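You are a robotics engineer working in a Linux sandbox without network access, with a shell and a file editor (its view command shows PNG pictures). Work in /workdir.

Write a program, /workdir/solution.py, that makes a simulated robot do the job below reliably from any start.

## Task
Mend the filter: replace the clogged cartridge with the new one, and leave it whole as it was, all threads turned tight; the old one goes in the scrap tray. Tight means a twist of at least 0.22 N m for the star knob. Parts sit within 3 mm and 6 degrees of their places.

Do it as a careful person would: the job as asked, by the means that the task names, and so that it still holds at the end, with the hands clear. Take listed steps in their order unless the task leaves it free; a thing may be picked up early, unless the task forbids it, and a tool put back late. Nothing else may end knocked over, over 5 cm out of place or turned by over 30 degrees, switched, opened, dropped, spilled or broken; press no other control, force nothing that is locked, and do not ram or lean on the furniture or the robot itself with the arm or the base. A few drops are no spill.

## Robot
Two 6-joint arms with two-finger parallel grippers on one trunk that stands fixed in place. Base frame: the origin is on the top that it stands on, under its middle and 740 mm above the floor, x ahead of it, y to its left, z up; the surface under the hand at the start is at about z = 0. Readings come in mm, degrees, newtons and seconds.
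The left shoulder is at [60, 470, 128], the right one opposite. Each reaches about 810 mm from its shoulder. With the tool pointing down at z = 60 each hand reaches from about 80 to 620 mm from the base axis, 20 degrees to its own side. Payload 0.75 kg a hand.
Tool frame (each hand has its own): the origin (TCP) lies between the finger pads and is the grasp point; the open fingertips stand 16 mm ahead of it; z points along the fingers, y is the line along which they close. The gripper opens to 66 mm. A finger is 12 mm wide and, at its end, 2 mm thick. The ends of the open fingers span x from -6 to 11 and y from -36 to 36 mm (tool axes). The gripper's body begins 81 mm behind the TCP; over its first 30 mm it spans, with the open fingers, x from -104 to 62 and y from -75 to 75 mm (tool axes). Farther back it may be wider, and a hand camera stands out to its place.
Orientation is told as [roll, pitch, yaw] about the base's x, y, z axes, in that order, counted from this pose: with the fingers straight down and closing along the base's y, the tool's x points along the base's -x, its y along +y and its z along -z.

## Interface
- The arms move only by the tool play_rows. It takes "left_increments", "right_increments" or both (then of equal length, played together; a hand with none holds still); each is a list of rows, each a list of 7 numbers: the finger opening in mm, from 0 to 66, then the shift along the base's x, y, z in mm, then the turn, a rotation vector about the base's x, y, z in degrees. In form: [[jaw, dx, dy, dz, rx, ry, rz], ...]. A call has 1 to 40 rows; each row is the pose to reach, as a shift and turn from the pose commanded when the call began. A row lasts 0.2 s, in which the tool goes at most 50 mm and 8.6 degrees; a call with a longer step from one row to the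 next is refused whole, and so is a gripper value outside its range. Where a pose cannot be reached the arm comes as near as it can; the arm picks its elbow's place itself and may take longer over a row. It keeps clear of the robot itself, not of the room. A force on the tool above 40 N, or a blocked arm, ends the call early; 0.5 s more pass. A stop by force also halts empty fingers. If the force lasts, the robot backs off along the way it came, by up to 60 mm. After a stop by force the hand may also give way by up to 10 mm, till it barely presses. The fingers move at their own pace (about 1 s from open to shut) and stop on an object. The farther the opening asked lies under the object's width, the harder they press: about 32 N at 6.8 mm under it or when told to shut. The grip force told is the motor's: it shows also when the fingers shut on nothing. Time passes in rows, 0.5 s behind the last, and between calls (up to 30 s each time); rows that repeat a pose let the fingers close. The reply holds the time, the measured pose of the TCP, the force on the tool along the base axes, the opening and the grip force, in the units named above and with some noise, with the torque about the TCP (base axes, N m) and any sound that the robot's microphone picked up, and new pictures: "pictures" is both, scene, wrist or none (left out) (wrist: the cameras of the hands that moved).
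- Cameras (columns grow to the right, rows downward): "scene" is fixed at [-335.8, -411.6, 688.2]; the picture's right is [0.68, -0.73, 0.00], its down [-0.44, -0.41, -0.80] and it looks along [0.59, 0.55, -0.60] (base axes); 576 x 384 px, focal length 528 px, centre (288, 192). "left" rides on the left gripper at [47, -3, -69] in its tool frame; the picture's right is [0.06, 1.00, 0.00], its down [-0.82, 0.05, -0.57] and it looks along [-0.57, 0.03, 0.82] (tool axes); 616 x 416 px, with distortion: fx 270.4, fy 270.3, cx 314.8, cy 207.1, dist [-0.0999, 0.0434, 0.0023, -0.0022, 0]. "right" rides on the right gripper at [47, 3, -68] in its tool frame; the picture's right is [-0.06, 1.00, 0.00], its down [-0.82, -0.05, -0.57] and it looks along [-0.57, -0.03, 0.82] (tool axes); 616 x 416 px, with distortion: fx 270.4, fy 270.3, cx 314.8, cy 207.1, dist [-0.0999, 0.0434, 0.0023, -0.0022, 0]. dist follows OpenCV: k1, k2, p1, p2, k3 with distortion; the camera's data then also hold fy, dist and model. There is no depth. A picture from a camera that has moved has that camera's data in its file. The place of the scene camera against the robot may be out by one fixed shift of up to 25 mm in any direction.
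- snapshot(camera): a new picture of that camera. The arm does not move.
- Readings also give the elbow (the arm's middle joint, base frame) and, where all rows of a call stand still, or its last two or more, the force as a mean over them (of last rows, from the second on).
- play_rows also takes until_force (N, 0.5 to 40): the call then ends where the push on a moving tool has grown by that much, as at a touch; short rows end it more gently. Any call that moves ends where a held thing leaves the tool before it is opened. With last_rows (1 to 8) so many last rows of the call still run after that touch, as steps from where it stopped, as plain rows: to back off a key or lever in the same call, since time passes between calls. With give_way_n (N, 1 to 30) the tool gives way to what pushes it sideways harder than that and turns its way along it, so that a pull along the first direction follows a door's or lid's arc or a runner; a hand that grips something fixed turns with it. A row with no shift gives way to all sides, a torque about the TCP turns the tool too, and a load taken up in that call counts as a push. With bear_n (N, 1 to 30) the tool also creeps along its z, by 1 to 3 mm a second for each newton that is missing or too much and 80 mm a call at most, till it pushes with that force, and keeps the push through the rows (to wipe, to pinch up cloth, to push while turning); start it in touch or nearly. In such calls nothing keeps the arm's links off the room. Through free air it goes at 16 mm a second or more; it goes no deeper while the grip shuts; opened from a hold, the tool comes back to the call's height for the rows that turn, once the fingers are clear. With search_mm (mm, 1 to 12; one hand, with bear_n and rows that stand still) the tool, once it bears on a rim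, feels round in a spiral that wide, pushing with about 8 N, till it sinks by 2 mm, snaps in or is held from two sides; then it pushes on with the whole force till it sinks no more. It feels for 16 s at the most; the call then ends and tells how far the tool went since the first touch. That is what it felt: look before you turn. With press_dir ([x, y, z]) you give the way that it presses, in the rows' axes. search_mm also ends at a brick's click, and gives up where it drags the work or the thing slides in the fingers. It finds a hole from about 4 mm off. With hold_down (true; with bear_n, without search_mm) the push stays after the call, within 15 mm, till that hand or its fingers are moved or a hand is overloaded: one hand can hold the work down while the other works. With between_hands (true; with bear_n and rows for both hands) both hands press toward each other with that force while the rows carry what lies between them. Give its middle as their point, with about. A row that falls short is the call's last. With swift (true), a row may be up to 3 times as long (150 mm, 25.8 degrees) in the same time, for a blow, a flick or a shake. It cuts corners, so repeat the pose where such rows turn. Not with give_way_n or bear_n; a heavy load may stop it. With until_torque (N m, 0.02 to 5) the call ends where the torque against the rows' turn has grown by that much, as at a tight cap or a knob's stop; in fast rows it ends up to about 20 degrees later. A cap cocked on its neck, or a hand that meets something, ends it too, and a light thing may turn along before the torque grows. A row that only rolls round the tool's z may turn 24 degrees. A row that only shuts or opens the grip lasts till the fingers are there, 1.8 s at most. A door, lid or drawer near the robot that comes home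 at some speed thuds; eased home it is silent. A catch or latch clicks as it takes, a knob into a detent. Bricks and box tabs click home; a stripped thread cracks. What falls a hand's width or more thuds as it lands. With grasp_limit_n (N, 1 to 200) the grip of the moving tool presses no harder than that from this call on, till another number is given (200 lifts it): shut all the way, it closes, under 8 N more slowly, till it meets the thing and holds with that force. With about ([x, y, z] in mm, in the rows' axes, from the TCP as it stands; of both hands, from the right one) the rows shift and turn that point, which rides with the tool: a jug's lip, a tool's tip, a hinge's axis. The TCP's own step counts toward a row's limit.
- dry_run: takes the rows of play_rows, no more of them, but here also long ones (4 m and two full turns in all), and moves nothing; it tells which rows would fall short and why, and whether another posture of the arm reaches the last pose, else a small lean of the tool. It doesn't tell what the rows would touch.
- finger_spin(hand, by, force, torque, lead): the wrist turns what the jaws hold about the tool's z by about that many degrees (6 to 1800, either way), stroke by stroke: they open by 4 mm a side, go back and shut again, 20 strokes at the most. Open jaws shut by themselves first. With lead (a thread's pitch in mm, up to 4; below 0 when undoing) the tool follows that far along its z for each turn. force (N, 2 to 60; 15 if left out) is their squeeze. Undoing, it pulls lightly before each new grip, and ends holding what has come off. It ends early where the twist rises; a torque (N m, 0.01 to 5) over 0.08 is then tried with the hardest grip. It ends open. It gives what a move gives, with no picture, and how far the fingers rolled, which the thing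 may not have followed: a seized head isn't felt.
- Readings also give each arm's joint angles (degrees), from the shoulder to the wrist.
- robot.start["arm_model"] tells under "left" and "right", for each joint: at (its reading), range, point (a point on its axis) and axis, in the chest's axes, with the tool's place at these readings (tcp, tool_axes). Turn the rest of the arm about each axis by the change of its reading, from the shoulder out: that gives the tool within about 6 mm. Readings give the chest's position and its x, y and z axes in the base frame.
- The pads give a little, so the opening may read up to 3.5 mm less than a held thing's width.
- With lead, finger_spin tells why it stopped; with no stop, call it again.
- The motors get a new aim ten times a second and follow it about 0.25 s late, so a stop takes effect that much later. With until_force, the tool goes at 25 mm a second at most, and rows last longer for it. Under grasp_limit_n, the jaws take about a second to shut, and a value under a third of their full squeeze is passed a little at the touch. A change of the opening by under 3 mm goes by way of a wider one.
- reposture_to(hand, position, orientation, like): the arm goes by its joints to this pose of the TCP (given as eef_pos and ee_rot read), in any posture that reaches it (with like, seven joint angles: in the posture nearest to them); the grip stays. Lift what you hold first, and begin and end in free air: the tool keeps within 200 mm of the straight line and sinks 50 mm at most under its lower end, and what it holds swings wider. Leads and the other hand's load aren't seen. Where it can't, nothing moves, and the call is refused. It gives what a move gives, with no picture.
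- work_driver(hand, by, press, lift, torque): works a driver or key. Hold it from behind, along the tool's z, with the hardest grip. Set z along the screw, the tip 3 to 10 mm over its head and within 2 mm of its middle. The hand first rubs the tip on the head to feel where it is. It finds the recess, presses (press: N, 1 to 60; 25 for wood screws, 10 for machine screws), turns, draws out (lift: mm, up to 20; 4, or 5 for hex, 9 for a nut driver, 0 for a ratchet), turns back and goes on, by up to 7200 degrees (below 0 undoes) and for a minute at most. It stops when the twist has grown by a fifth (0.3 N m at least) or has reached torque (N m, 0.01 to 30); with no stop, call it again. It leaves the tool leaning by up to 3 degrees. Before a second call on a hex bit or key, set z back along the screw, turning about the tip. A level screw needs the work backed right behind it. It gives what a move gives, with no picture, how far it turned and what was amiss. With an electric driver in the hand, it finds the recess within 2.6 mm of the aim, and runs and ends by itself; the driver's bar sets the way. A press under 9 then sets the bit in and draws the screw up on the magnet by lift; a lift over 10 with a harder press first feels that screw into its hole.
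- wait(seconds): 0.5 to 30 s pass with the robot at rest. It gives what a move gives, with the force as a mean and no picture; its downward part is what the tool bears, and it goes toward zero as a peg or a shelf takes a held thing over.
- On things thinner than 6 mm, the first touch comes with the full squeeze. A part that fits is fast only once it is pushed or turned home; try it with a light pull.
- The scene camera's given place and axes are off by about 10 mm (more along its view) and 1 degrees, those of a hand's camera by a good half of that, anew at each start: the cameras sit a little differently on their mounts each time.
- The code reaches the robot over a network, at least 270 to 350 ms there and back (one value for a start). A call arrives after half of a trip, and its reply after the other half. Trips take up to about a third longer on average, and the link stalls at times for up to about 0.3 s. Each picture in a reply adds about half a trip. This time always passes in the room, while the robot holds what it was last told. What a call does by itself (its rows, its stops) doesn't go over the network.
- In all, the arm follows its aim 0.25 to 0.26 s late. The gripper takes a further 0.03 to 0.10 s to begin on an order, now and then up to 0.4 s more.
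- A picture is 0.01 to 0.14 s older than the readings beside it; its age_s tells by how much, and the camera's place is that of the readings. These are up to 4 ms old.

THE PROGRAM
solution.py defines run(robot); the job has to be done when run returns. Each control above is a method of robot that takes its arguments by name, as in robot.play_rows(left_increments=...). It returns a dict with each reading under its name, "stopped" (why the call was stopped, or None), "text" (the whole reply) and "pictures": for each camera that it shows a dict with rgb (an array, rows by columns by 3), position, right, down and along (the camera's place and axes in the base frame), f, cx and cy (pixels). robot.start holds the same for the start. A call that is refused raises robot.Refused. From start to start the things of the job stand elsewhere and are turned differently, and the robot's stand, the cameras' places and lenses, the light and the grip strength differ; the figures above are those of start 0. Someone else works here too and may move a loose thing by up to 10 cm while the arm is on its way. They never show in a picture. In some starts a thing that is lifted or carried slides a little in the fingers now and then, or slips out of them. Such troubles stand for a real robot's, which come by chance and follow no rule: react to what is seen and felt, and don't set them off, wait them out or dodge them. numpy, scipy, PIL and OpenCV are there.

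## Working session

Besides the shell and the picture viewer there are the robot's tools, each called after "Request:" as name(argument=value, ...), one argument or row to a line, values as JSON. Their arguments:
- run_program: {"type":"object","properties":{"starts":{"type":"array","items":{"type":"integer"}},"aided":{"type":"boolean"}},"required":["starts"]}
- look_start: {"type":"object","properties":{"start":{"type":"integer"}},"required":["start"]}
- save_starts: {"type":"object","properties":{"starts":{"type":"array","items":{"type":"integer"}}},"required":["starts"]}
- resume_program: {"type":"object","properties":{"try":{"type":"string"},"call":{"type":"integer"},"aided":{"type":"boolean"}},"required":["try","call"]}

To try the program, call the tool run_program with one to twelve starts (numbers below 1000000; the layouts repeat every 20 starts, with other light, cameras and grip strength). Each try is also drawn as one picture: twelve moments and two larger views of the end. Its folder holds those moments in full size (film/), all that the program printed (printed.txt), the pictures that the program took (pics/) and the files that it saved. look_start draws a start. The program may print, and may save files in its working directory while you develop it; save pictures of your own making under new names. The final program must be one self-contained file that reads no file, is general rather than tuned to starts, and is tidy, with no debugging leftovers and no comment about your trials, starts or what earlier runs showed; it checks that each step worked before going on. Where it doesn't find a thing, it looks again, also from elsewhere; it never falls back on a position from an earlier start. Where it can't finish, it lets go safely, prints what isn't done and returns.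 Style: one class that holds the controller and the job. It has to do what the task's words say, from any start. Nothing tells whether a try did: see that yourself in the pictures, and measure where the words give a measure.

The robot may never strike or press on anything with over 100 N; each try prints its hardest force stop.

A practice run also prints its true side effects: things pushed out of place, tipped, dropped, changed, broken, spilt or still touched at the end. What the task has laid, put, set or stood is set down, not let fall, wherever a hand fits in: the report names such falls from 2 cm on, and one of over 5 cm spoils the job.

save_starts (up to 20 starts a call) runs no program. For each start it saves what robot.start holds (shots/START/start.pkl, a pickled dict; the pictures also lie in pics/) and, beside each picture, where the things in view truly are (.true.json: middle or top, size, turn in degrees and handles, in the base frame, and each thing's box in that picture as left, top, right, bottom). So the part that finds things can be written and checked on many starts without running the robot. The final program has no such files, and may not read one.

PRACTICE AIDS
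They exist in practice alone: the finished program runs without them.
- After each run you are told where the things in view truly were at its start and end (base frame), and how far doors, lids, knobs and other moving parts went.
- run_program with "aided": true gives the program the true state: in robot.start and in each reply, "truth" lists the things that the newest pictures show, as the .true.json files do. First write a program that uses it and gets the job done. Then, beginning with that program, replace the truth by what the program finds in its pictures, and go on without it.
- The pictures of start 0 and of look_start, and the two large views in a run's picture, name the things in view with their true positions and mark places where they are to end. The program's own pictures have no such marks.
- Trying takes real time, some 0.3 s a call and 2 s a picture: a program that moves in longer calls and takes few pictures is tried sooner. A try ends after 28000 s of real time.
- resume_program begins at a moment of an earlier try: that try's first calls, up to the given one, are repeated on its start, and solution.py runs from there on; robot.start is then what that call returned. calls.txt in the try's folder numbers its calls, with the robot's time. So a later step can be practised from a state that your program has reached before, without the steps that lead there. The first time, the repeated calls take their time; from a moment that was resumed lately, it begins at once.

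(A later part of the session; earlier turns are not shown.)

```bash
cd /workdir; ls; ls dev; wc dev/main.py; sed -n 1,330p dev/main.py
```

```text
dev
pics
runs
shots
solution.py
start0
base.py
base2.py
bundle.py
cal0.pkl
cal1.pkl
ctl.py
e1.py
e10.py
e2.py
e3.py
e4.py
e5.py
e6.py
e7.py
e8.py
e9.py
ed.py
fing.pkl
fing.py
fit0.pkl
fit0.py
fit1.pkl
fit1.py
fric.py
geo.py
kin.py
kin2.py
kin3.pkl
kin3.py
main.py
out.txt
t1.py
t2.py
t3.py
t4.py
truth.pkl
util.py
v0.py
wig.py
  899  5256 45070 dev/main.py
"""Replaces the clogged cartridge of the oil filter with the new one.

Things are found by fitting their outlines to the edges in a picture. Each arm first learns
its own joint errors from views of the filter, and is then steered by its joints, with their
friction allowed for. Poses are 4 x 4 matrices in the base frame, in mm; angles are degrees.
"""
from types import SimpleNamespace

import cv2
import numpy as np
from numpy.linalg import inv, norm
from scipy import ndimage
from scipy.optimize import least_squares
from scipy.spatial.transform import Rotation


def frame(shift=(0, 0, 0), turn=(0, 0, 0)):
    pose = np.eye(4)
    pose[:3, :3] = cv2.Rodrigues(np.radians(np.array(turn, float)))[0]
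    pose[:3, 3] = shift
    return pose


def up(height):
    return frame((0, 0, height))


def spin(angle):
    return frame(turn=(0, 0, angle))


def tip(angle):
    return frame(turn=(0, angle, 0))


def at_height(pose, height):
    return up(height - pose[2, 3]) @ pose


def turn_of(pose):
    return Rotation.from_matrix(pose[:3, :3]).as_rotvec(degrees=True)


def bearing(vector):
    return np.degrees(np.arctan2(vector[1], vector[0]))


def level(pose):
    return frame(pose[:3, 3]) @ spin(bearing(pose[:, 0]))


def apart(pose, other):
    return norm(pose[:2, 3] - other[:2, 3])


def moved(pose, points):
    return points @ pose[:3, :3].T + pose[:3, 3]


def ring(radius, count=48, lobe=0):
    angle = np.arange(count) * 2 * np.pi / count
    return (radius + lobe * np.cos(6 * angle))[:, None] * np.c_[np.cos(angle), np.sin(angle)]


def oblong(length, width):
    corners = np.array([[1, -1], [1, 1], [-1, 1], [-1, -1], [1, -1]]) * [length / 2, width / 2]
    return np.vstack([np.linspace(a, b, int(norm(b - a) / 7), endpoint=False)
                      for a, b in zip(corners, corners[1:])])


def grid(count, step):
    line = (np.arange(count) - (count - 1) / 2) * step
    return np.stack(np.meshgrid(line, line, 0, indexing="ij"), -1).reshape(-1, 3)


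# How the inside of an outline looks beside its outside; GLINT is a thin bright line.
LIGHT, DARK, EITHER, RED, GLINT = range(5)

# Things have their origin in the middle of their foot.
#   walls: (section, bottom, top, look), the upright walls and flat rings that show as outlines
#   solids: (radius, bottom, top), the cylinders that hide what is behind them
#   width, grip: the width between the fingers and the height of the TCP in a grasp
#   seat, catch: the foot's height in the filter, and where the part is stopped if it misses the rod
BOWL = SimpleNamespace(
    name="filter", seat=0, symmetry=180, solids=[(41, 13, 60), (37, 60, 80)],
    walls=[(oblong(130, 220), 5, 12.4, DARK), (ring(42.6), 84.4, 84.4, LIGHT), (ring(39.4), 84.4, 84.4, DARK)])
NEW = SimpleNamespace(
    name="new cartridge", height=90, width=54, grip=81, seat=22, catch=156, play=2.5, symmetry=0, solids=[(25, 1, 84)],
    walls=[(ring(27, 64), 85, 90, LIGHT), (ring(5.2, 16), 86.9, 86.9, DARK), (ring(26.6, 32), 0, 84, EITHER)])
OLD = SimpleNamespace(**{
    **vars(NEW), "name": "clogged cartridge", "grip": 84,
    "walls": [(ring(27, 64), 85, 90, RED), (ring(5.2, 16), 86.9, 86.9, DARK), (ring(26.6, 32), 0, 84, DARK)]})
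COVER = SimpleNamespace(
    name="cover", height=65, width=40, grip=67, seat=77, catch=113.5, play=1.2, symmetry=0,
    solids=[(43.3, 8, 11), (36, 0, 35), (31, 35, 41), (18, 41, 63)],
    walls=[(ring(4.9, 16), 65, 65, DARK), (ring(19), 64.7, 64.7, LIGHT), (ring(32), 42, 42, EITHER),
           (ring(36.9), 36, 36, EITHER), (ring(44), 12, 12, LIGHT)])
KNOB = SimpleNamespace(
    name="knob", height=30, width=38, grip=27, seat=142, catch=156, play=1.2, symmetry=60,
    solids=[(11, 0, 17), (17, 17, 29)], walls=[(ring(19.7, 72, lobe=1.9), 17.7, 28.6, RED)])
TRAY = SimpleNamespace(name="tray", floor=4, symmetry=180, solids=[], walls=[(oblong(170, 140), 35, 35, GLINT)])

# Edges of a finger in the tool's frame, with y counted from its pad: outer, end and inner.
FINGER = np.array([[[15.65, -20.74, -23.9], [7.03, -1.7, 19.0]],
                   [[5.1, -0.33, 20.1], [-1.09, -0.27, 20.26]],
                   [[-3.98, -0.29, 15.36], [-28.81, -7.25, -53.24]]])
FINGERTIP = 20
ROD = 156
JOINTS = [0, 1, 3, 4, 5, 6]
DOWN = tip(180)
OPEN = 66
CLEAR = 168
THREAD = 8
STROKE = 240
TIGHT = 0.5

# How far a fit may shift (x, y, z) and turn (about x, y, z) a thing from where it is expected.
STANDING = np.array([10, 10, 3, 0.5, 0.5, 10])
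HELD = np.array([5, 2, 5, 1, 8, 3])
LOOSE = np.array([15, 15, 15, 4, 4, 8])
STEADY = np.array([2, 2, 0.7, 0.15, 0.15, 1])

# The likely size of an arm's errors: joints (6), height (1) and the camera's mount (6).
ARM_ERRORS = np.array([1.5, 1, 1.5, 4, 2, 4, 8, 0.7, 0.7, 1.2, 0.3, 0.3, 0.3])

# Views for calibration: (back from the filter, height, lean, roll).
TOUR = [(100, 230, 0, 0), (170, 300, 0, 0), (140, 165, 15, 0), (10, 205, 0, 80), (10, 205, 0, -80), (0, 205, 0, 0)]


class FilterRepair:
    def __init__(self, robot):
        self.robot = robot
        self.now = robot.start
        self.arms = [self.describe_arm("left", 1), self.describe_arm("right", -1)]
        self.where = {}
        self.scene_shift = np.zeros(3)

    # ---------------------------------------------------------------- kinematics

    def describe_arm(self, name, side):
        model = self.now["arm_model"][name]
        chest, tool, mount = frame(self.now["chest position"]), frame(model["tcp"]), frame((47.1, -2.8 * side, -68.8))
        tool[:3, :3] = Rotation.from_matrix(np.transpose(model["tool_axes"])).as_matrix()
        axes, points, at, limits = (np.array(model[key])[JOINTS] for key in ("axis", "point", "at", "range"))
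        return SimpleNamespace(
            name=name, side=side, axes=axes / norm(axes, axis=1)[:, None], points=moved(chest, points), at=at,
            limits=limits, tool=chest @ tool, base=at_height(frame(moved(chest, points[0])), 0),
            mount=mount @ spin(-3.43 * side) @ tip(-35.12) @ spin(90),
            errors=np.zeros(13), aim=None, jaw=OPEN, held=None, hold=None, room=None)

    @staticmethod
    def chain(arm, joints):
        """The tool's pose at these joint angles, and its Jacobian."""
        pose, axes, points = np.eye(4), [], []
        for axis, point, angle in zip(arm.axes, arm.points, joints - arm.at):
            axes.append(pose[:3, :3] @ axis)
            points.append(moved(pose, point))
            pose = pose @ frame(point, axis * angle) @ frame(-point)
        pose = pose @ arm.tool
        return pose, np.c_[np.radians(np.cross(axes, pose[:3, 3] - np.array(points))), axes].T

    def solve(self, arm, goal, joints):
        """The joint angles near these that put the tool at the goal, or None."""
        for _ in range(30):
            pose, jacobian = self.chain(arm, joints)
            change = np.linalg.solve(jacobian, np.r_[goal[:3, 3] - pose[:3, 3], turn_of(goal @ inv(pose))])
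            joints = joints + change / max(1, norm(change) / 25)
            if norm(change) < 1e-3:
                return joints
        return None

    def joints(self, arm):
        told = frame(self.now[f"{arm.name}_eef_pos"])
        told[:3, :3] = Rotation.from_euler("xyz", self.now[f"{arm.name}_ee_rot"], degrees=True).as_matrix()
        return self.solve(arm, told @ DOWN, np.array(self.now[f"{arm.name}_joint angles"])[JOINTS])

    def corrected(self, arm, joints, errors):
        """The true poses of tool and camera, given the errors of joints (6), height (1) and mount (6)."""
        tool = up(errors[6]) @ self.chain(arm, joints + errors[:6])[0]
        return tool, tool @ arm.mount @ frame(errors[7:10], errors[10:])

    def pose(self, arm):
        return self.corrected(arm, self.joints(arm), arm.errors)[0]

    def joints_for(self, arm, goal, near, margin=1):
        """The readings at which the tool is truly at the goal, or None if that is out of reach."""
        joints = self.solve(arm, up(-arm.errors[6]) @ goal, near + arm.errors[:6])
        if joints is None:
            return None
        joints = joints - arm.errors[:6]
        return joints if np.all((joints > arm.limits[:, 0] + margin) & (joints < arm.limits[:, 1] - margin)) else None

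    def easy(self, arm, goal):
        """Whether the arm gets there with its elbow bent and the gripper clear of the trunk."""
        near = np.array([-arm.side * bearing(goal[:2, 3] - arm.base[:2, 3]), 0, 80, 0, 90, 0])
        joints = self.joints_for(arm, goal, near, margin=3)
        body = moved(goal, np.c_[oblong(166, 150) - [21, 0], np.full(88, -95)])
        return joints is not None and joints[2] > 25 and norm(body[:, :2], axis=1).min() > 20

    @staticmethod
    def facing(arm, place):
        """An upright frame at this place, with its x pointing away from the arm's base."""
        return frame(place[:3, 3]) @ spin(bearing(place[:2, 3] - arm.base[:2, 3]))

    def upright(self, arm, place, grasp):
        """An upright pose at this place for a thing that the tool holds in this grasp."""
        for angle in (0, 25, -25, 50, -50, 75, -75, 100, -100):
            pose = self.facing(arm, place) @ spin(angle - bearing(grasp[:2, 1]) + 90)
            if self.easy(arm, pose @ grasp):
                return pose
        raise RuntimeError(f"the {arm.name} hand cannot reach {place[:3, 3].round()}")

    # ---------------------------------------------------------------- motion

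    def settle(self, arm):
        """Aims the motors at where the arm is, so that their aim is known."""
        arm.aim = self.joints(arm)
        self.now = self.robot.reposture_to(
            hand=arm.name, position=self.now[f"{arm.name}_eef_pos"], orientation=self.now[f"{arm.name}_ee_rot"],
            like=self.now[f"{arm.name}_joint angles"])

    def send(self, arm, steps, aim, **options):
        rows = [[float(value) for value in (arm.jaw, *step)] for step in steps]
        reply = self.now = self.robot.play_rows(**{f"{arm.name}_increments": rows}, **options)
        arm.aim = aim
        if reply["stopped"] or "out of reach" in reply["text"]:
            self.settle(arm)
            if not (options and "torque" in str(reply["stopped"])):
                raise RuntimeError(f"the {arm.name} arm was stopped: {reply['stopped'] or 'out of reach'}")

    def play(self, arm, aims):
        start = self.chain(arm, arm.aim)[0]
        poses = [self.chain(arm, aim)[0] for aim in aims]
        self.send(arm, [(*(pose - start)[:3, 3], *turn_of(pose @ inv(start))) for pose in poses], aims[-1])

    @staticmethod
    def slack(joints):
        """The least and the most by which sag and friction leave each joint off its aim."""
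        upper, fore, hand = np.sin(np.radians(np.cumsum(joints[[1, 2, 4]]))) * [306, 300, 60]
        return (np.array([-0.12, 0.1, 0, -0.22, -0.28, -0.15]),
                np.array([0.12, 0.0042 * (upper + fore + hand), 0.4 + 0.0025 * (fore + hand), 0.22, 0.28, 0.15]))

    def go(self, arm, goal, pace=30, trim=False):
        """Moves in a straight line, at most pace mm a row, leading each joint by its friction."""
        start, joints = self.pose(arm), self.joints(arm)
        shift, turn = (goal - start)[:3, 3], turn_of(inv(start) @ goal)
        count = int(np.ceil(1.6 * max(norm(shift) / pace, norm(turn) / 6.5))) + 1
        lag = first_lag = joints - arm.aim
        aims = []
        for share in (1 - np.cos(np.linspace(0, np.pi, count + 1)[1:])) / 2:
            ahead = self.joints_for(arm, frame(share * shift) @ start @ frame(turn=share * turn), joints)
            if ahead is None:
                raise RuntimeError(f"the {arm.name} hand cannot reach {goal[:3, 3].round()}")
            least, most = self.slack(ahead)
            if trim:
                least, most = np.minimum(least, first_lag), np.maximum(most, first_lag)
            lag, joints = np.clip(lag - 3 * (ahead - joints), least, most), ahead
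            aims.append(joints - lag)
        aims.append(aims[-1])
        for first in range(0, len(aims), 40):
            self.play(arm, aims[first:first + 40])

    def nudge(self, arm, goal):
        """Makes a small level shift with the wrist's joints, which stick the least."""
        joints, change = self.joints(arm), np.zeros(6)
        change[3:5] = np.linalg.solve(self.chain(arm, joints)[1][:2, 3:5], (goal - self.pose(arm))[:2, 3])
        lag, (least, most) = joints - arm.aim, self.slack(joints)
        lag = np.clip(lag - 1.5 * change, np.minimum(0.6 * least, lag), np.maximum(0.6 * most, lag))
        self.play(arm, [joints + change - lag] * 2)

    def align(self, arm, goal, within=1.0):
        for _ in range(6):
            pose = self.pose(arm)
            if abs(pose[2, 3] - goal[2, 3]) > 2.2 or apart(pose, goal) > 3 or norm(turn_of(inv(pose) @ goal)) > 2.5:
                self.go(arm, goal, pace=8, trim=True)
            elif apart(pose, goal) > within:
                self.nudge(arm, goal)
            else:
                return

    def travel(self, arm, goal):
        """Goes up, across above the filter's height, and down."""
        start = self.pose(arm)
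        height = max(goal[2, 3], CLEAR + (norm(arm.hold[:3, 3]) if arm.held else FINGERTIP + 15))
        if apart(start, goal) > 40:
            if start[2, 3] < height - 5:
                self.go(arm, at_height(start, min(height, 250)), pace=20)
            if goal[2, 3] < height - 5:
                self.go(arm, at_height(goal, height))
        self.go(arm, goal)

    def roll(self, arm, angle, **options):
        """Turns the last joint alone, anticlockwise as seen from above."""
        axis = self.chain(arm, arm.aim)[1][3:, 5]
        angle *= np.sign(axis[2])
        shares = np.linspace(0, 1, int(abs(angle) / 22) + 2)[1:]
        self.send(arm, [(0, 0, 0, *axis * angle * share) for share in shares], arm.aim + np.eye(6)[5] * angle, **options)

    def ease(self, arm):
        """Stops pushing on whatever the tool touches."""
        joints = self.joints(arm)
        aim = joints - np.mean(self.slack(joints), axis=0)
        self.play(arm, [(arm.aim + aim) / 2, aim])

    def set_jaws(self, arm, opening):
        arm.jaw = opening
        self.play(arm, [arm.aim])

    def rest(self, arm):
        self.travel(arm, arm.base @ frame((220, 0, 290)) @ DOWN)

    # ---------------------------------------------------------------- pictures

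    def view_of(self, picture, camera, blanks=()):
        """A picture made ready for fitting, without what lies behind the blanks, which are polygons in space."""
        rgb = cv2.GaussianBlur(picture["rgb"].astype(np.float32), (0, 0), 0.7)
        grey, red = rgb.mean(2), (rgb[..., 0] - rgb[..., 1:].max(2)) / 2
        glint = cv2.morphologyEx(grey, cv2.MORPH_TOPHAT, np.ones((5, 5), np.uint8))
        view = SimpleNamespace(
            camera=camera, focal=np.array([picture["f"], picture.get("fy", picture["f"])]),
            centre=np.array([picture["cx"], picture["cy"]]), dist=picture.get("dist", np.zeros(5)),
            layers=np.dstack([grey, -grey, grey, red, glint]), clear=np.pad(np.ones_like(grey, np.uint8)[6:, 6:], 3))
        for blank in blanks:
            polygon = [self.project(view, blank).astype(np.int32)]
            cv2.fillPoly(view.clear, polygon, 0)
            cv2.polylines(view.clear, polygon, True, 0, 9)
        view.slopes = self.slopes(view, 0.8)
        return view

    def scene_view(self):
```

```bash
cd /workdir; sed -n '331,900p' dev/main.py
```

```text
        picture = self.robot.snapshot(camera="scene")["pictures"]["scene"]
        camera = frame(picture["position"] + self.scene_shift)
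        camera[:3, :3] = np.transpose([picture[key] for key in ("right", "down", "along")])
        return self.view_of(picture, camera)

    def hand_view(self, arm, past_load=False):
        """A picture from the hand, with the fingers blanked out, and what they hold if asked."""
        tool, camera = self.corrected(arm, self.joints(arm), arm.errors)
        finger = np.vstack([FINGER.reshape(-1, 3), [[-29, -90, -53], [14, -60, -20]]])
        finger[:, 1] -= self.now[f"{arm.name}_gripper_width"] / 2
        blanks = [moved(tool, finger * [1, side, 1]) for side in (1, -1)]
        if past_load:
            blanks += [moved(tool @ arm.hold, np.insert(section, 2, z, axis=1))
                       for section, bottom, top, _ in arm.held.walls for z in np.linspace(bottom, top, 8)]
        return self.view_of(self.robot.snapshot(camera=arm.name)["pictures"][arm.name], camera, blanks)

    @staticmethod
    def project(view, points):
        x, y, depth = np.moveaxis(moved(inv(view.camera), points), -1, 0)
        x, y = np.clip([x, y] / np.maximum(depth, 1), -2, 2)
        k1, k2, p1, p2, k3 = view.dist
        r2 = x * x + y * y
        gain = 1 + r2 * (k1 + r2 * (k2 + r2 * k3)) + 2 * (p1 * y + p2 * x)
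        return np.stack([x * gain + p2 * r2, y * gain + p1 * r2], -1) * view.focal + view.centre

    @staticmethod
    def sample(image, pixels, *layer):
        column, row = np.moveaxis(np.rint(pixels).astype(int), -1, 0)
        return image[(np.clip(row, 0, image.shape[0] - 1), np.clip(column, 0, image.shape[1] - 1), *layer)]

    @staticmethod
    def outline(thing, eye):
        """The edges that show from the eye, as rows of point (3), direction (3) and look."""
        if hasattr(thing, "edges"):
            return thing.edges
        edges = []
        for section, bottom, top, look in thing.walls:
            along = np.roll(section, -1, 0) - section
            middle = section + along / 2
            near = ((eye[:2] - middle) * along[:, ::-1]) @ [1, -1] > 0
            found = [(*point, z, *way, 0) for z, end_shows in ((bottom, eye[2] < bottom), (top, eye[2] > top))
                     for point, way in zip(middle[near != end_shows], along[near != end_shows])]
            found += [(*point, z, 0, 0, 1) for point in section[near != np.roll(near, 1)]
                      for z in np.arange(bottom + 8, top - 8, 5)]
            points, ways = np.hsplit(np.reshape(found, (-1, 6)), 2)
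            outward = (np.cross(ways, points - eye) * (points - [0, 0, (bottom + top) / 2])).sum(1)
            edges.append(np.c_[points, ways * np.sign(outward)[:, None], np.full(len(found), look)])
        edges = np.vstack(edges)
        for radius, bottom, top in thing.solids:
            flat, ray = edges[:, :2], eye - edges[:, :3]
            enter, leave = np.sort((np.array([[bottom], [top]]) - edges[:, 2]) / ray[:, 2], axis=0)
            nearest = np.clip(-(flat * ray[:, :2]).sum(1) / (ray[:, :2] ** 2).sum(1), np.maximum(enter, 0), leave)
            edges = edges[(leave <= 0) | (norm(flat + nearest[:, None] * ray[:, :2], axis=1) > radius)]
        return edges

    def expect(self, view, thing, pose):
        """The thing's edge points, their looks, their pixels and their outward normals in the picture."""
        edges = self.outline(thing, (inv(pose) @ view.camera)[:3, 3])
        pixels = self.project(view, moved(pose, edges[:, :3]))
        ways = self.project(view, moved(pose, edges[:, :3] + edges[:, 3:6] / 1000)) - pixels
        normals = ways[:, ::-1] * [1, -1] / (norm(ways, axis=1)[:, None] + 1e-12)
        return edges[:, :3], edges[:, 6].astype(int), pixels, normals

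    @staticmethod
    def slopes(view, blur):
        """The ways in which the layers fall off, as complex numbers that near 1 in size on a plain edge."""
        down, right = np.gradient(view.layers, axis=(0, 1))
        sharp = -(right + 1j * down)
        fall = ndimage.gaussian_filter(sharp, (blur, blur, 0))
        fall[..., GLINT] = np.sqrt(ndimage.gaussian_filter(sharp[..., GLINT] ** 2, blur + 0.5))
        return fall / (np.abs(fall) + 1.5 / blur) * view.clear[..., None]

    def agreement(self, slopes, looks, pixels, normals):
        """How well the picture bears out these edges, from about 0 to 1."""
        fall = self.sample(slopes, pixels, looks) * (normals @ [1, -1j])
        support = np.where((looks == EITHER) | (looks == GLINT), np.abs(fall.real), fall.real) - np.abs(fall.imag)
        return support.sum(-1) / np.sqrt((fall != 0).sum(-1) * len(looks) + 1)

    def match(self, view, thing, pose, reach):
        """Pairs the thing's edge points with the edges in the picture within reach pixels of them."""
        points, looks, pixels, normals = self.expect(view, thing, pose)
        steps = np.arange(-reach - 1, reach + 1.1, 0.5)
        columns, rows = np.moveaxis(pixels[:, None] + normals[:, None] * steps[:, None], -1, 0)
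        looks = looks[:, None]
        profile = ndimage.map_coordinates(view.layers, np.broadcast_arrays(rows, columns, looks), order=1, mode="nearest")
        fall = profile[:, :-2] - profile[:, 2:]
        fall = np.where(looks == EITHER, np.abs(fall), fall)
        before, here, after, steps = fall[:, :-2], fall[:, 1:-1], fall[:, 2:], steps[2:-2]
        merit = here * ((here >= before) & (here >= after) & (here > 2)) / (1 + 2 * (steps / reach) ** 2)
        offsets = steps + 0.25 * (before - after) / np.minimum(before - 2 * here + after, -1e-6)
        targets = pixels + normals * np.take_along_axis(offsets, merit.argmax(1)[:, None], 1)
        hit = (merit.max(1) > 0) & (self.sample(view.clear, targets) > 0)
        return points[hit], targets[hit], normals[hit]

    def fit(self, view, thing, guess, leeway=STANDING, reaches=(8, 5, 3, 2), pivot=0):
        """Draws a guess onto the picture's edges; gives the agreement and the pose."""
        def posed(change):
            return guess @ up(pivot) @ frame(*np.split(change * leeway, 2)) @ up(-pivot)

        def misses(change):
            return ((self.project(view, moved(posed(change), points)) - targets) * normals).sum(1)

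        best = np.zeros(6)
        for reach in reaches:
            points, targets, normals = self.match(view, thing, posed(best), reach)
            for _ in range(4):
                miss = misses(best)
                slope = np.array([misses(best + step) - miss for step in np.eye(6) / 1000]) * 1000
                weighted = slope / (1 + (4 * miss / reach) ** 2) * (2 / reach) ** 2
                best -= np.linalg.solve(weighted @ slope.T + np.eye(6), weighted @ miss + best)
        return self.agreement(view.slopes, *self.expect(view, thing, posed(best))[1:]), posed(best)

    def best_fit(self, view, thing, guesses, *options, **named):
        return max((self.fit(view, thing, guess, *options, **named) for guess in guesses), key=lambda found: found[0])

    def search(self, view, thing, around, reach):
        """The best fit of a thing that stands within reach of a place, at that place's height."""
        step = 4 if thing.symmetry == 180 else 2.5
        slopes = self.slopes(view, max(0.8, 0.5 * step * view.focal[0] / norm((view.camera - around)[:3, 3])))
        tile, leads = grid(20, step), []
        for middle in grid(int(np.ceil(reach / (10 * step))), 20 * step):
            for angle in range(0, thing.symmetry or 1, 10):
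                pose = frame(around[:3, 3] + middle) @ spin(angle)
                points, looks, pixels, normals = (each[::len(each) // 60 + 1] for each in self.expect(view, thing, pose))
                if not self.sample(view.clear, pixels).any():
                    break
                scores = self.agreement(slopes, looks, self.project(view, moved(pose, points) + tile[:, None]), normals)
                leads.append((scores.max(), frame(tile[scores.argmax()]) @ pose))
        leads.sort(key=lambda lead: -lead[0])
        return self.best_fit(view, thing, [level(around)] + [pose for _, pose in leads[:8]], STANDING, (6, 4, 3, 2))

    @staticmethod
    def stacked(*parts):
        """The filter with these parts on it, as one thing."""
        parts = (BOWL, *parts)
        return SimpleNamespace(
            name=BOWL.name, symmetry=BOWL.symmetry,
            walls=[(section, bottom + part.seat, top + part.seat, look)
                   for part in parts for section, bottom, top, look in part.walls],
            solids=[(radius, bottom + part.seat, top + part.seat)
                    for part in parts for radius, bottom, top in part.solids])

    # ---------------------------------------------------------------- calibration

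    def calibrate_mount(self, arm):
        """Learns where the camera sits on the hand from its view of the open fingers."""
        edges = np.array([(*(a + (b - a) * share), *(b - a), DARK) for a, b in FINGER
                          for share in np.linspace(0.08, 0.92, 4 + int(norm(b - a) / 4))])
        edges[:, 1] -= self.now[f"{arm.name}_gripper_width"] / 2
        fingers = SimpleNamespace(edges=np.vstack([edges, edges * [1, -1, 1, -1, 1, -1, 1]]))
        view = self.view_of(self.robot.snapshot(camera=arm.name)["pictures"][arm.name], arm.mount)
        guesses = [frame(arm.mount[:3, :3] @ (shift + [0, 0, depth])) for shift in grid(2, 5) for depth in (-8, 0, 8)]
        score, pose = self.best_fit(view, fingers, guesses, np.array([6, 4, 6, 0.4, 0.4, 0.4]), (20, 12, 6, 3, 2), -69)
        if score < 0.4:
            raise RuntimeError(f"the {arm.name} camera does not show the fingers")
        arm.mount = inv(pose) @ arm.mount

    def sight_filter(self, view):
        """Fits the closed filter in a view whose camera may be out by some degrees."""
        place = self.where[BOWL.name]
        knob = self.search(view, KNOB, place @ up(KNOB.seat), 100)[1]
        middle = KNOB.seat + 23
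        guesses = [frame(knob[:3, 3] + [0, 0, 23], tilt) @ spin(bearing(place[:, 0])) @ up(-middle) for tilt in grid(3, 4)]
        return self.best_fit(view, self.stacked(COVER, KNOB), guesses, LOOSE, (14, 10, 6, 3, 2), middle)

    def learn_errors(self, arm, sightings):
        """Fits the arm's errors and the filter's place to the sightings; gives each one's misfit."""
        def place(values):
            return frame((*values[13:15], 0)) @ spin(values[15])

        def misfits(values):
            gaps = [inv(place(values) @ up(140)) @ self.corrected(arm, joints, values[:13])[1] @ seen @ up(140)
                    for joints, seen in sightings]
            return np.array([np.r_[gap[:3, 3] / 0.3, turn_of(gap) / 0.15] for gap in gaps])

        known = self.where[BOWL.name]
        values = np.r_[arm.errors, known[:2, 3], bearing(known[:, 0])]
        values = least_squares(lambda values: np.r_[misfits(values).ravel(), values[:13] / ARM_ERRORS], values).x
        arm.errors, self.where[BOWL.name] = values[:13], place(values)
        return norm(misfits(values), axis=1)

    def calibrate(self, arm, tour):
        """Learns the arm's errors from views of the closed filter."""
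        for attempt in range(3):
            sightings = []
            for back, height, lean, roll in tour:
                self.travel(arm, self.lookout(arm, self.where[BOWL.name], back, height, lean, roll + 15 * attempt))
                view = self.hand_view(arm)
                score, pose = self.sight_filter(view)
                if score > FOUND:
                    sightings.append((self.joints(arm), inv(view.camera) @ pose))
                    if self.learn_errors(arm, sightings).max() > 6:
                        sightings = sightings[-1:]
                        self.learn_errors(arm, sightings)
                elif not sightings:
                    break
            if len(sightings) >= max(3, len(tour) - 1):
                return
        raise RuntimeError(f"the {arm.name} camera does not make out the filter")

    # ---------------------------------------------------------------- finding things

    def lookout(self, arm, place, back, height, lean=0, roll=0):
        """A pose of the tool so far before a place and so high above the table."""
        distance = apart(place, arm.base)
        ahead = np.clip(distance - back, 170, 505 - max(0, height - 205) / 2) - distance
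        return self.facing(arm, at_height(place, 0)) @ frame((ahead, 0, height)) @ tip(-lean) @ spin(roll) @ DOWN

    def leads(self, arm, thing):
        """Places at which to look for a thing, the likeliest first."""
        side = frame((190, 260 * arm.side, 0))
        known = self.where.get(thing.name)
        if known is not None:
            yield known
        score, pose = self.search(self.scene_view(), thing, side, 230 if thing is TRAY else 400)
        if score > FOUND:
            yield pose
        places = [arm.base @ spin(-arm.side * angle) @ frame((radius, 0, 0))
                  for radius, angles in ((230, (-10, 30, 70)), (380, (0, 35, 70)), (520, (25, 50, 70))) for angle in angles]
        yield from sorted(places, key=lambda place: apart(place, side if known is None else known))

    def find(self, arm, thing):
        """Looks for a thing on the table till it shows where it was just seen."""
        back, height = (60, 300) if thing is TRAY else (10, 205) if thing.name == BOWL.name else (45, 205)
        for count, place in enumerate(self.leads(arm, thing)):
            for look in range(3):
                afar = count > 0 and look == 0
                self.travel(arm, self.lookout(arm, place, *((60, 300) if afar else (back, height))))
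                score, pose = self.search(self.hand_view(arm), thing, at_height(place, 0), 200 if afar else 120)
                if score < FOUND:
                    break
                self.where[thing.name] = pose
                if apart(pose, place) < 12 and not afar:
                    return pose
                place = pose
        raise LookupError(f"the {thing.name} is not to be found")

    def locate_rod(self, view, parts):
        """Refines the filter's place by its plate and rim, which are one piece with the rod."""
        rigid = self.stacked(*parts)
        rigid.walls = BOWL.walls[:1] if COVER in parts else BOWL.walls
        score, pose = self.fit(view, rigid, level(self.where[BOWL.name]), STEADY, (4, 3, 2), ROD)
        self.where[BOWL.name] = level(pose @ up(ROD)) @ up(-ROD)
        return score

    def find_filter(self, arm, parts):
        """Finds the filter with these parts in it, and gives a view of it from above."""
        self.find(arm, self.stacked(*parts))
        view = self.hand_view(arm)
        self.locate_rod(view, parts)
        return view

    def in_filter(self, arm, part):
        """Looks whether the part sits on the filter's rod."""
        view = self.find_filter(arm, [COVER] if part is KNOB else [])
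        seat = self.where[BOWL.name] @ up(part.seat + THREAD / 2 * (part is KNOB))
        score, pose = self.search(view, part, seat, 10)
        there = score > FOUND and apart(pose, seat) < 4 and abs((pose - seat)[2, 3]) < (7 if part is KNOB else 3)
        if there:
            self.where[part.name] = pose
            self.locate_rod(view, [COVER, KNOB] if part is KNOB else [part])
        return there

    def map_room(self, arm):
        """Notes how much bare table there is round the places before the resting arm."""
        view = self.hand_view(arm)
        cells = grid(161, 4) + arm.base[:3, 3] + [250, 0, 0]
        pixels = self.project(view, cells)
        bare = np.abs(self.sample(self.slopes(view, 2), pixels, LIGHT)) < 0.78
        room = 4 * ndimage.distance_transform_edt(np.pad(bare.reshape(161, 161), 1))[1:-1, 1:-1].ravel()
        radius = norm(cells - arm.base[:3, 3], axis=1)
        usable = (self.sample(view.clear, pixels) > 0) & (radius > 225) & (radius < 285) & (np.abs(cells[:, 1]) < 550)
        arm.room = cells[usable], room[usable]

    def free_spot(self, arm):
        """The place with the most room for putting down what the hand holds."""
        if arm.held in (KNOB, COVER) and not self.near_filter(NEW):
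            score, pose = self.search(self.scene_view(), NEW, at_height(self.where[NEW.name], 0), 125)
            if score > 0.5:
                self.where[NEW.name] = pose
        cells, room = arm.room
        room = np.minimum(room, 150)
        for name, pose in self.where.items():
            if name != arm.held.name:
                keep_off = {KNOB.name: -40, COVER.name: -30, BOWL.name: 120, TRAY.name: 110}.get(name, 60)
                room = np.minimum(room, norm(cells[:, :2] - pose[:2, 3], axis=1) - keep_off)
        return frame(cells[np.argmax(room - 0.1 * np.abs(cells[:, 1]))])

    def near_filter(self, part):
        return apart(self.where[part.name], self.where[BOWL.name]) < 60

    # ---------------------------------------------------------------- handling parts

    def grasp_for(self, arm, part):
        """The tool's pose on the part, leaning as little as lifting it over the rod allows."""
        for lean in (0,) if part is KNOB else range(0, 45, 5):
            grasp = up(part.grip - 8) @ tip(-lean) @ up(8) @ DOWN
            if self.easy(arm, self.facing(arm, self.where[BOWL.name]) @ frame((6, 0, CLEAR)) @ grasp):
                return grasp
        raise LookupError(f"the filter is out of the {arm.name} hand's reach")

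    def grip_pose(self, arm, part, roll):
        """The part's pose, turned so that its y is the line along which the fingers are to close."""
        place = self.where[part.name]
        pose = (self.facing(arm, place) if roll else self.upright(arm, place, self.grasp_for(arm, part))) @ spin(roll)
        if part.symmetry:
            off = bearing((inv(pose) @ place)[:, 0])
            pose = pose @ spin(off - part.symmetry * round(off / part.symmetry))
        return pose

    def look_again(self, arm, part):
        score, pose = self.search(self.hand_view(arm), part, self.where[part.name], 10)
        if score < FOUND or apart(pose, self.where[part.name]) > 8:
            raise RuntimeError("it is not where it was")
        self.where[part.name] = pose

    def approach(self, arm, part, roll=0):
        """Brings the open fingers down round the part."""
        grasp = self.grasp_for(arm, part)
        arm.jaw = OPEN
        self.travel(arm, up(part.height - part.grip + FINGERTIP + 15) @ self.grip_pose(arm, part, roll) @ grasp)
        self.look_again(arm, part)
        goal = self.grip_pose(arm, part, roll) @ grasp
        self.align(arm, at_height(goal, self.pose(arm)[2, 3]), within=2)
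        self.go(arm, goal, pace=8)

    def close_on(self, arm, part, roll=0):
        """Centres the open fingers on the part and shuts them."""
        self.look_again(arm, part)
        pose = self.grip_pose(arm, part, roll)
        self.align(arm, pose @ self.grasp_for(arm, part), within=1.2)
        self.set_jaws(arm, 0)
        self.check_width(arm, part)
        arm.hold = inv(self.pose(arm)) @ pose

    def has(self, arm, part):
        return -6 < self.now[f"{arm.name}_gripper_width"] - part.width < 6

    def check_width(self, arm, part):
        if not self.has(arm, part):
            raise RuntimeError("it is not between the fingers")

    def check_hold(self, arm):
        """Measures how the held part sits in the fingers, and gives its pose."""
        part, tool = arm.held, self.pose(arm)
        self.check_width(arm, part)
        view, pivot = self.hand_view(arm), part.grip - 8
        score, pose = self.fit(view, part, tool @ arm.hold, HELD, pivot=pivot)
        if score < 0.6:
            slides = [tool @ arm.hold @ frame((across, 0, pivot - down)) @ tip(angle) @ up(-pivot)
                      for across in (0, -5, 5) for down in (0, -5, 5, 10) for angle in (0, -12, 12, -25, 25)]
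            score, pose = self.best_fit(view, part, slides, HELD, pivot=pivot)
        if score < FOUND:
            raise RuntimeError("it sits badly in the fingers")
        arm.hold = inv(tool) @ pose
        return pose

    def carrying(self, arm, place):
        """The tool's pose that has the held part upright at this place."""
        return self.upright(arm, place, inv(arm.hold)) @ inv(arm.hold)

    def pick_up(self, arm, part):
        """Takes the part from the filter or from the table, and lifts it clear."""
        fitted = self.near_filter(part) and self.in_filter(arm, part)
        if not fitted:
            self.find(arm, part)
        if fitted and part is KNOB:
            self.unscrew(arm)
        else:
            self.approach(arm, part)
            self.close_on(arm, part)
        arm.held = part
        self.lift(arm, pace=8 if fitted else 20)
        self.check_hold(arm)

    def lift(self, arm, pace):
        self.go(arm, at_height(self.pose(arm) @ arm.hold, CLEAR) @ inv(arm.hold), pace)

    def set_down(self, arm, place, above):
        """Lowers the held part till it stands at this place, lets go and draws back."""
        self.go(arm, self.carrying(arm, up(above) @ place), pace=10)
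        part, height = arm.held, self.check_hold(arm)[2, 3]
        goal = self.carrying(arm, place)
        for offset in np.r_[np.arange(2, height - place[2, 3], 7)[::-1], -3, -6, -9]:
            self.go(arm, up(offset) @ goal, pace=5)
            short = self.pose(arm)[2, 3] - goal[2, 3] - offset
            if short > 4 or offset < 0 and (short > 2 or self.now[f"{arm.name}_contact_force"][2] > 7):
                break
        if abs(offset + short) > 5 and abs((self.check_hold(arm) - place)[2, 3]) > 5:
            raise RuntimeError("it does not come down where it should")
        self.where[part.name] = place
        self.let_go(arm, part)

    def let_go(self, arm, part):
        self.ease(arm)
        arm.held = None
        self.set_jaws(arm, min(OPEN, part.width + 20))
        self.go(arm, up(40) @ self.pose(arm), pace=12)
        self.set_jaws(arm, OPEN)

    def slip_over_rod(self, arm):
        """Touches the rod with the held part, each time where its hole is then likeliest, till it goes on."""
        part, rod = arm.held, self.where[BOWL.name]
        offsets = grid(49, 0.25)
        odds = (1 + norm(offsets, axis=1) ** 2) ** -2
        for _ in range(10):
            best = offsets[ndimage.gaussian_filter(odds.reshape(49, 49), 2.5).argmax()]
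            goal = self.carrying(arm, frame(best) @ rod @ up(part.catch + 5))
            self.go(arm, goal, pace=8)
            self.align(arm, goal, within=0.5)
            self.go(arm, up(-11) @ goal, pace=5)
            foot = (self.check_hold(arm) - rod)[:3, 3]
            if foot[2] < part.catch - 3.3:
                if norm(foot[:2]) > 5:
                    break
                return frame((*foot[:2] / 2, 0)) @ rod
            odds *= 1 - 0.85 * np.exp(-(norm((offsets - foot)[:, :2], axis=1) / part.play) ** 2)
        raise RuntimeError("it does not go over the rod")

    # ---------------------------------------------------------------- the knob's thread

    def regrip(self, arm, turned):
        self.set_jaws(arm, KNOB.width + 18)
        self.roll(arm, -turned)

    def knob_rise(self):
        """How far the knob, as last seen, stands above its seat."""
        return (self.where[KNOB.name] - self.where[BOWL.name])[2, 3] - KNOB.seat

    def twist(self, arm):
        return self.now[f"{arm.name}_wrist_torque"][2]

    def unscrew(self, arm):
        """Turns the knob off its thread and ends holding it."""
        self.approach(arm, KNOB, -STROKE / 2)
        strokes_at_top = 0
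        for _ in range(18):
            self.close_on(arm, KNOB, -STROKE / 2)
            self.roll(arm, STROKE)
            strokes_at_top += self.knob_rise() > THREAD - 1
            if strokes_at_top >= 2:
                start = self.pose(arm)
                self.go(arm, up(5) @ start, pace=3)
                if (self.pose(arm) - start)[2, 3] > 2 and self.now[f"{arm.name}_contact_force"][2] > -10:
                    return
                self.ease(arm)
            self.regrip(arm, STROKE)
        raise RuntimeError("it does not come off its thread")

    def tighten(self, arm):
        """Runs the knob down its thread, the last of the way in short steps, till it is tight."""
        self.approach(arm, KNOB, STROKE / 2)
        for _ in range(18):
            self.close_on(arm, KNOB, STROKE / 2)
            if self.knob_rise() > THREAD - 0.7:
                self.go(arm, up(-2) @ self.pose(arm))
            step = STROKE if self.knob_rise() > 1.6 else 12
            for _ in range(STROKE // step):
                self.roll(arm, -step, until_torque=TIGHT)
                if self.twist(arm) > TIGHT:
                    self.now = self.robot.wait(seconds=1)
                if self.twist(arm) > TIGHT:
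                    self.let_go(arm, KNOB)
                    return
            self.regrip(arm, -STROKE)
        raise RuntimeError("it does not get tight")

    # ---------------------------------------------------------------- the job

    def park(self, arm, part):
        if not arm.held:
            self.pick_up(arm, part)
        spot = self.free_spot(arm)
        self.travel(arm, self.carrying(arm, up(105) @ spot))
        self.set_down(arm, spot, above=20)

    def scrap(self, arm, part):
        tray = self.find(arm, TRAY)
        self.pick_up(arm, part)
        self.travel(arm, self.carrying(arm, at_height(tray, 105)))
        self.set_down(arm, at_height(level(tray), TRAY.floor), above=48)
        standing = self.find(arm, part)
        if np.any(np.abs((inv(self.find(arm, TRAY)) @ standing)[:2, 3]) > [70, 55]):
            raise RuntimeError("it is not in the tray")

    def install(self, arm, part):
        if not self.in_filter(arm, part):
            self.pick_up(arm, part)
            self.travel(arm, self.carrying(arm, self.where[BOWL.name] @ up(CLEAR)))
            self.check_hold(arm)
            if self.locate_rod(self.hand_view(arm, past_load=True), [COVER] if part is KNOB else []) < 0.15:
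                raise RuntimeError("the filter is not where it was")
            self.set_down(arm, self.slip_over_rod(arm) @ up(part.seat + THREAD * (part is KNOB)), above=12 * (part is not KNOB))
            if not self.in_filter(arm, part):
                raise RuntimeError("it does not sit in its place")
        if part is KNOB:
            self.tighten(arm)
            if not self.in_filter(arm, KNOB) or self.knob_rise() > 2:
                self.pick_up(arm, KNOB)
                raise RuntimeError("it jams before it is down")

    def recover(self, arm):
        """Gets the hand empty and up, putting down whatever it still holds."""
        if arm.held:
            self.set_jaws(arm, 0)
            self.where[arm.held.name] = self.pose(arm)
            if self.has(arm, arm.held):
                self.lift(arm, pace=8)
                self.park(arm, arm.held)
            arm.held = None
        self.ease(arm)
        self.set_jaws(arm, OPEN)
        self.go(arm, at_height(self.pose(arm), max(self.pose(arm)[2, 3], 205)), pace=12)

    def persist(self, step, arm, part):
        for attempt in range(6):
            try:
                if attempt:
                    self.recover(arm)
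                return step(arm, part)
            except RuntimeError as trouble:
                print(f"{part.name}: {trouble}")
        raise LookupError(f"the {part.name} went wrong time and again")

    def survey(self):
        """Finds the things and calibrates the arms; gives the arm by the new cartridge, then the other."""
        views = [self.scene_view()]
        for arm in self.arms:
            self.settle(arm)
            self.rest(arm)
            self.calibrate_mount(arm)
        views.append(self.scene_view())
        for thing in (self.stacked(COVER, KNOB), NEW):
            self.where[thing.name] = max((self.search(view, thing, frame((200, 0, 0)), 400 if thing is NEW else 240)
                                          for view in views), key=lambda found: found[0])[1]
        seen = self.where[BOWL.name]
        fitter, helper = sorted(self.arms, key=lambda arm: apart(arm.base, self.where[NEW.name]))
        for arm, tour in ((helper, TOUR[:3]), (fitter, TOUR)):
            self.calibrate(arm, tour)
            self.rest(arm)
            self.map_room(arm)
        self.scene_shift = (self.where[BOWL.name] - seen)[:3, 3]
        self.where.update({part.name: self.where[BOWL.name] for part in (OLD, COVER, KNOB)})
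        self.find(fitter, NEW)
        return fitter, helper

    def run(self):
        to_do = ["take off the knob", "take off the cover", "put the clogged cartridge in the tray",
                 "fit the new cartridge", "refit the cover", "tighten the knob"]
        try:
            fitter, helper = self.survey()
            for step, arm, part in ((self.park, fitter, KNOB), (self.park, fitter, COVER), (self.scrap, helper, OLD),
                                    (self.install, fitter, NEW), (self.install, fitter, COVER),
                                    (self.install, fitter, KNOB)):
                self.rest(helper if arm is fitter else fitter)
                self.persist(step, arm, part)
                print("Done:", to_do.pop(0))
        except (RuntimeError, LookupError, self.robot.Refused) as trouble:
            print(f"Stopped: {trouble}. Not done: {', '.join(to_do)}.")
        for arm in self.arms:
            try:
                self.recover(arm)
                self.rest(arm)
            except (RuntimeError, self.robot.Refused) as trouble:
                print(f"The {arm.name} hand is not clear: {trouble}.")


def run(robot):
    FilterRepair(robot).run()
```

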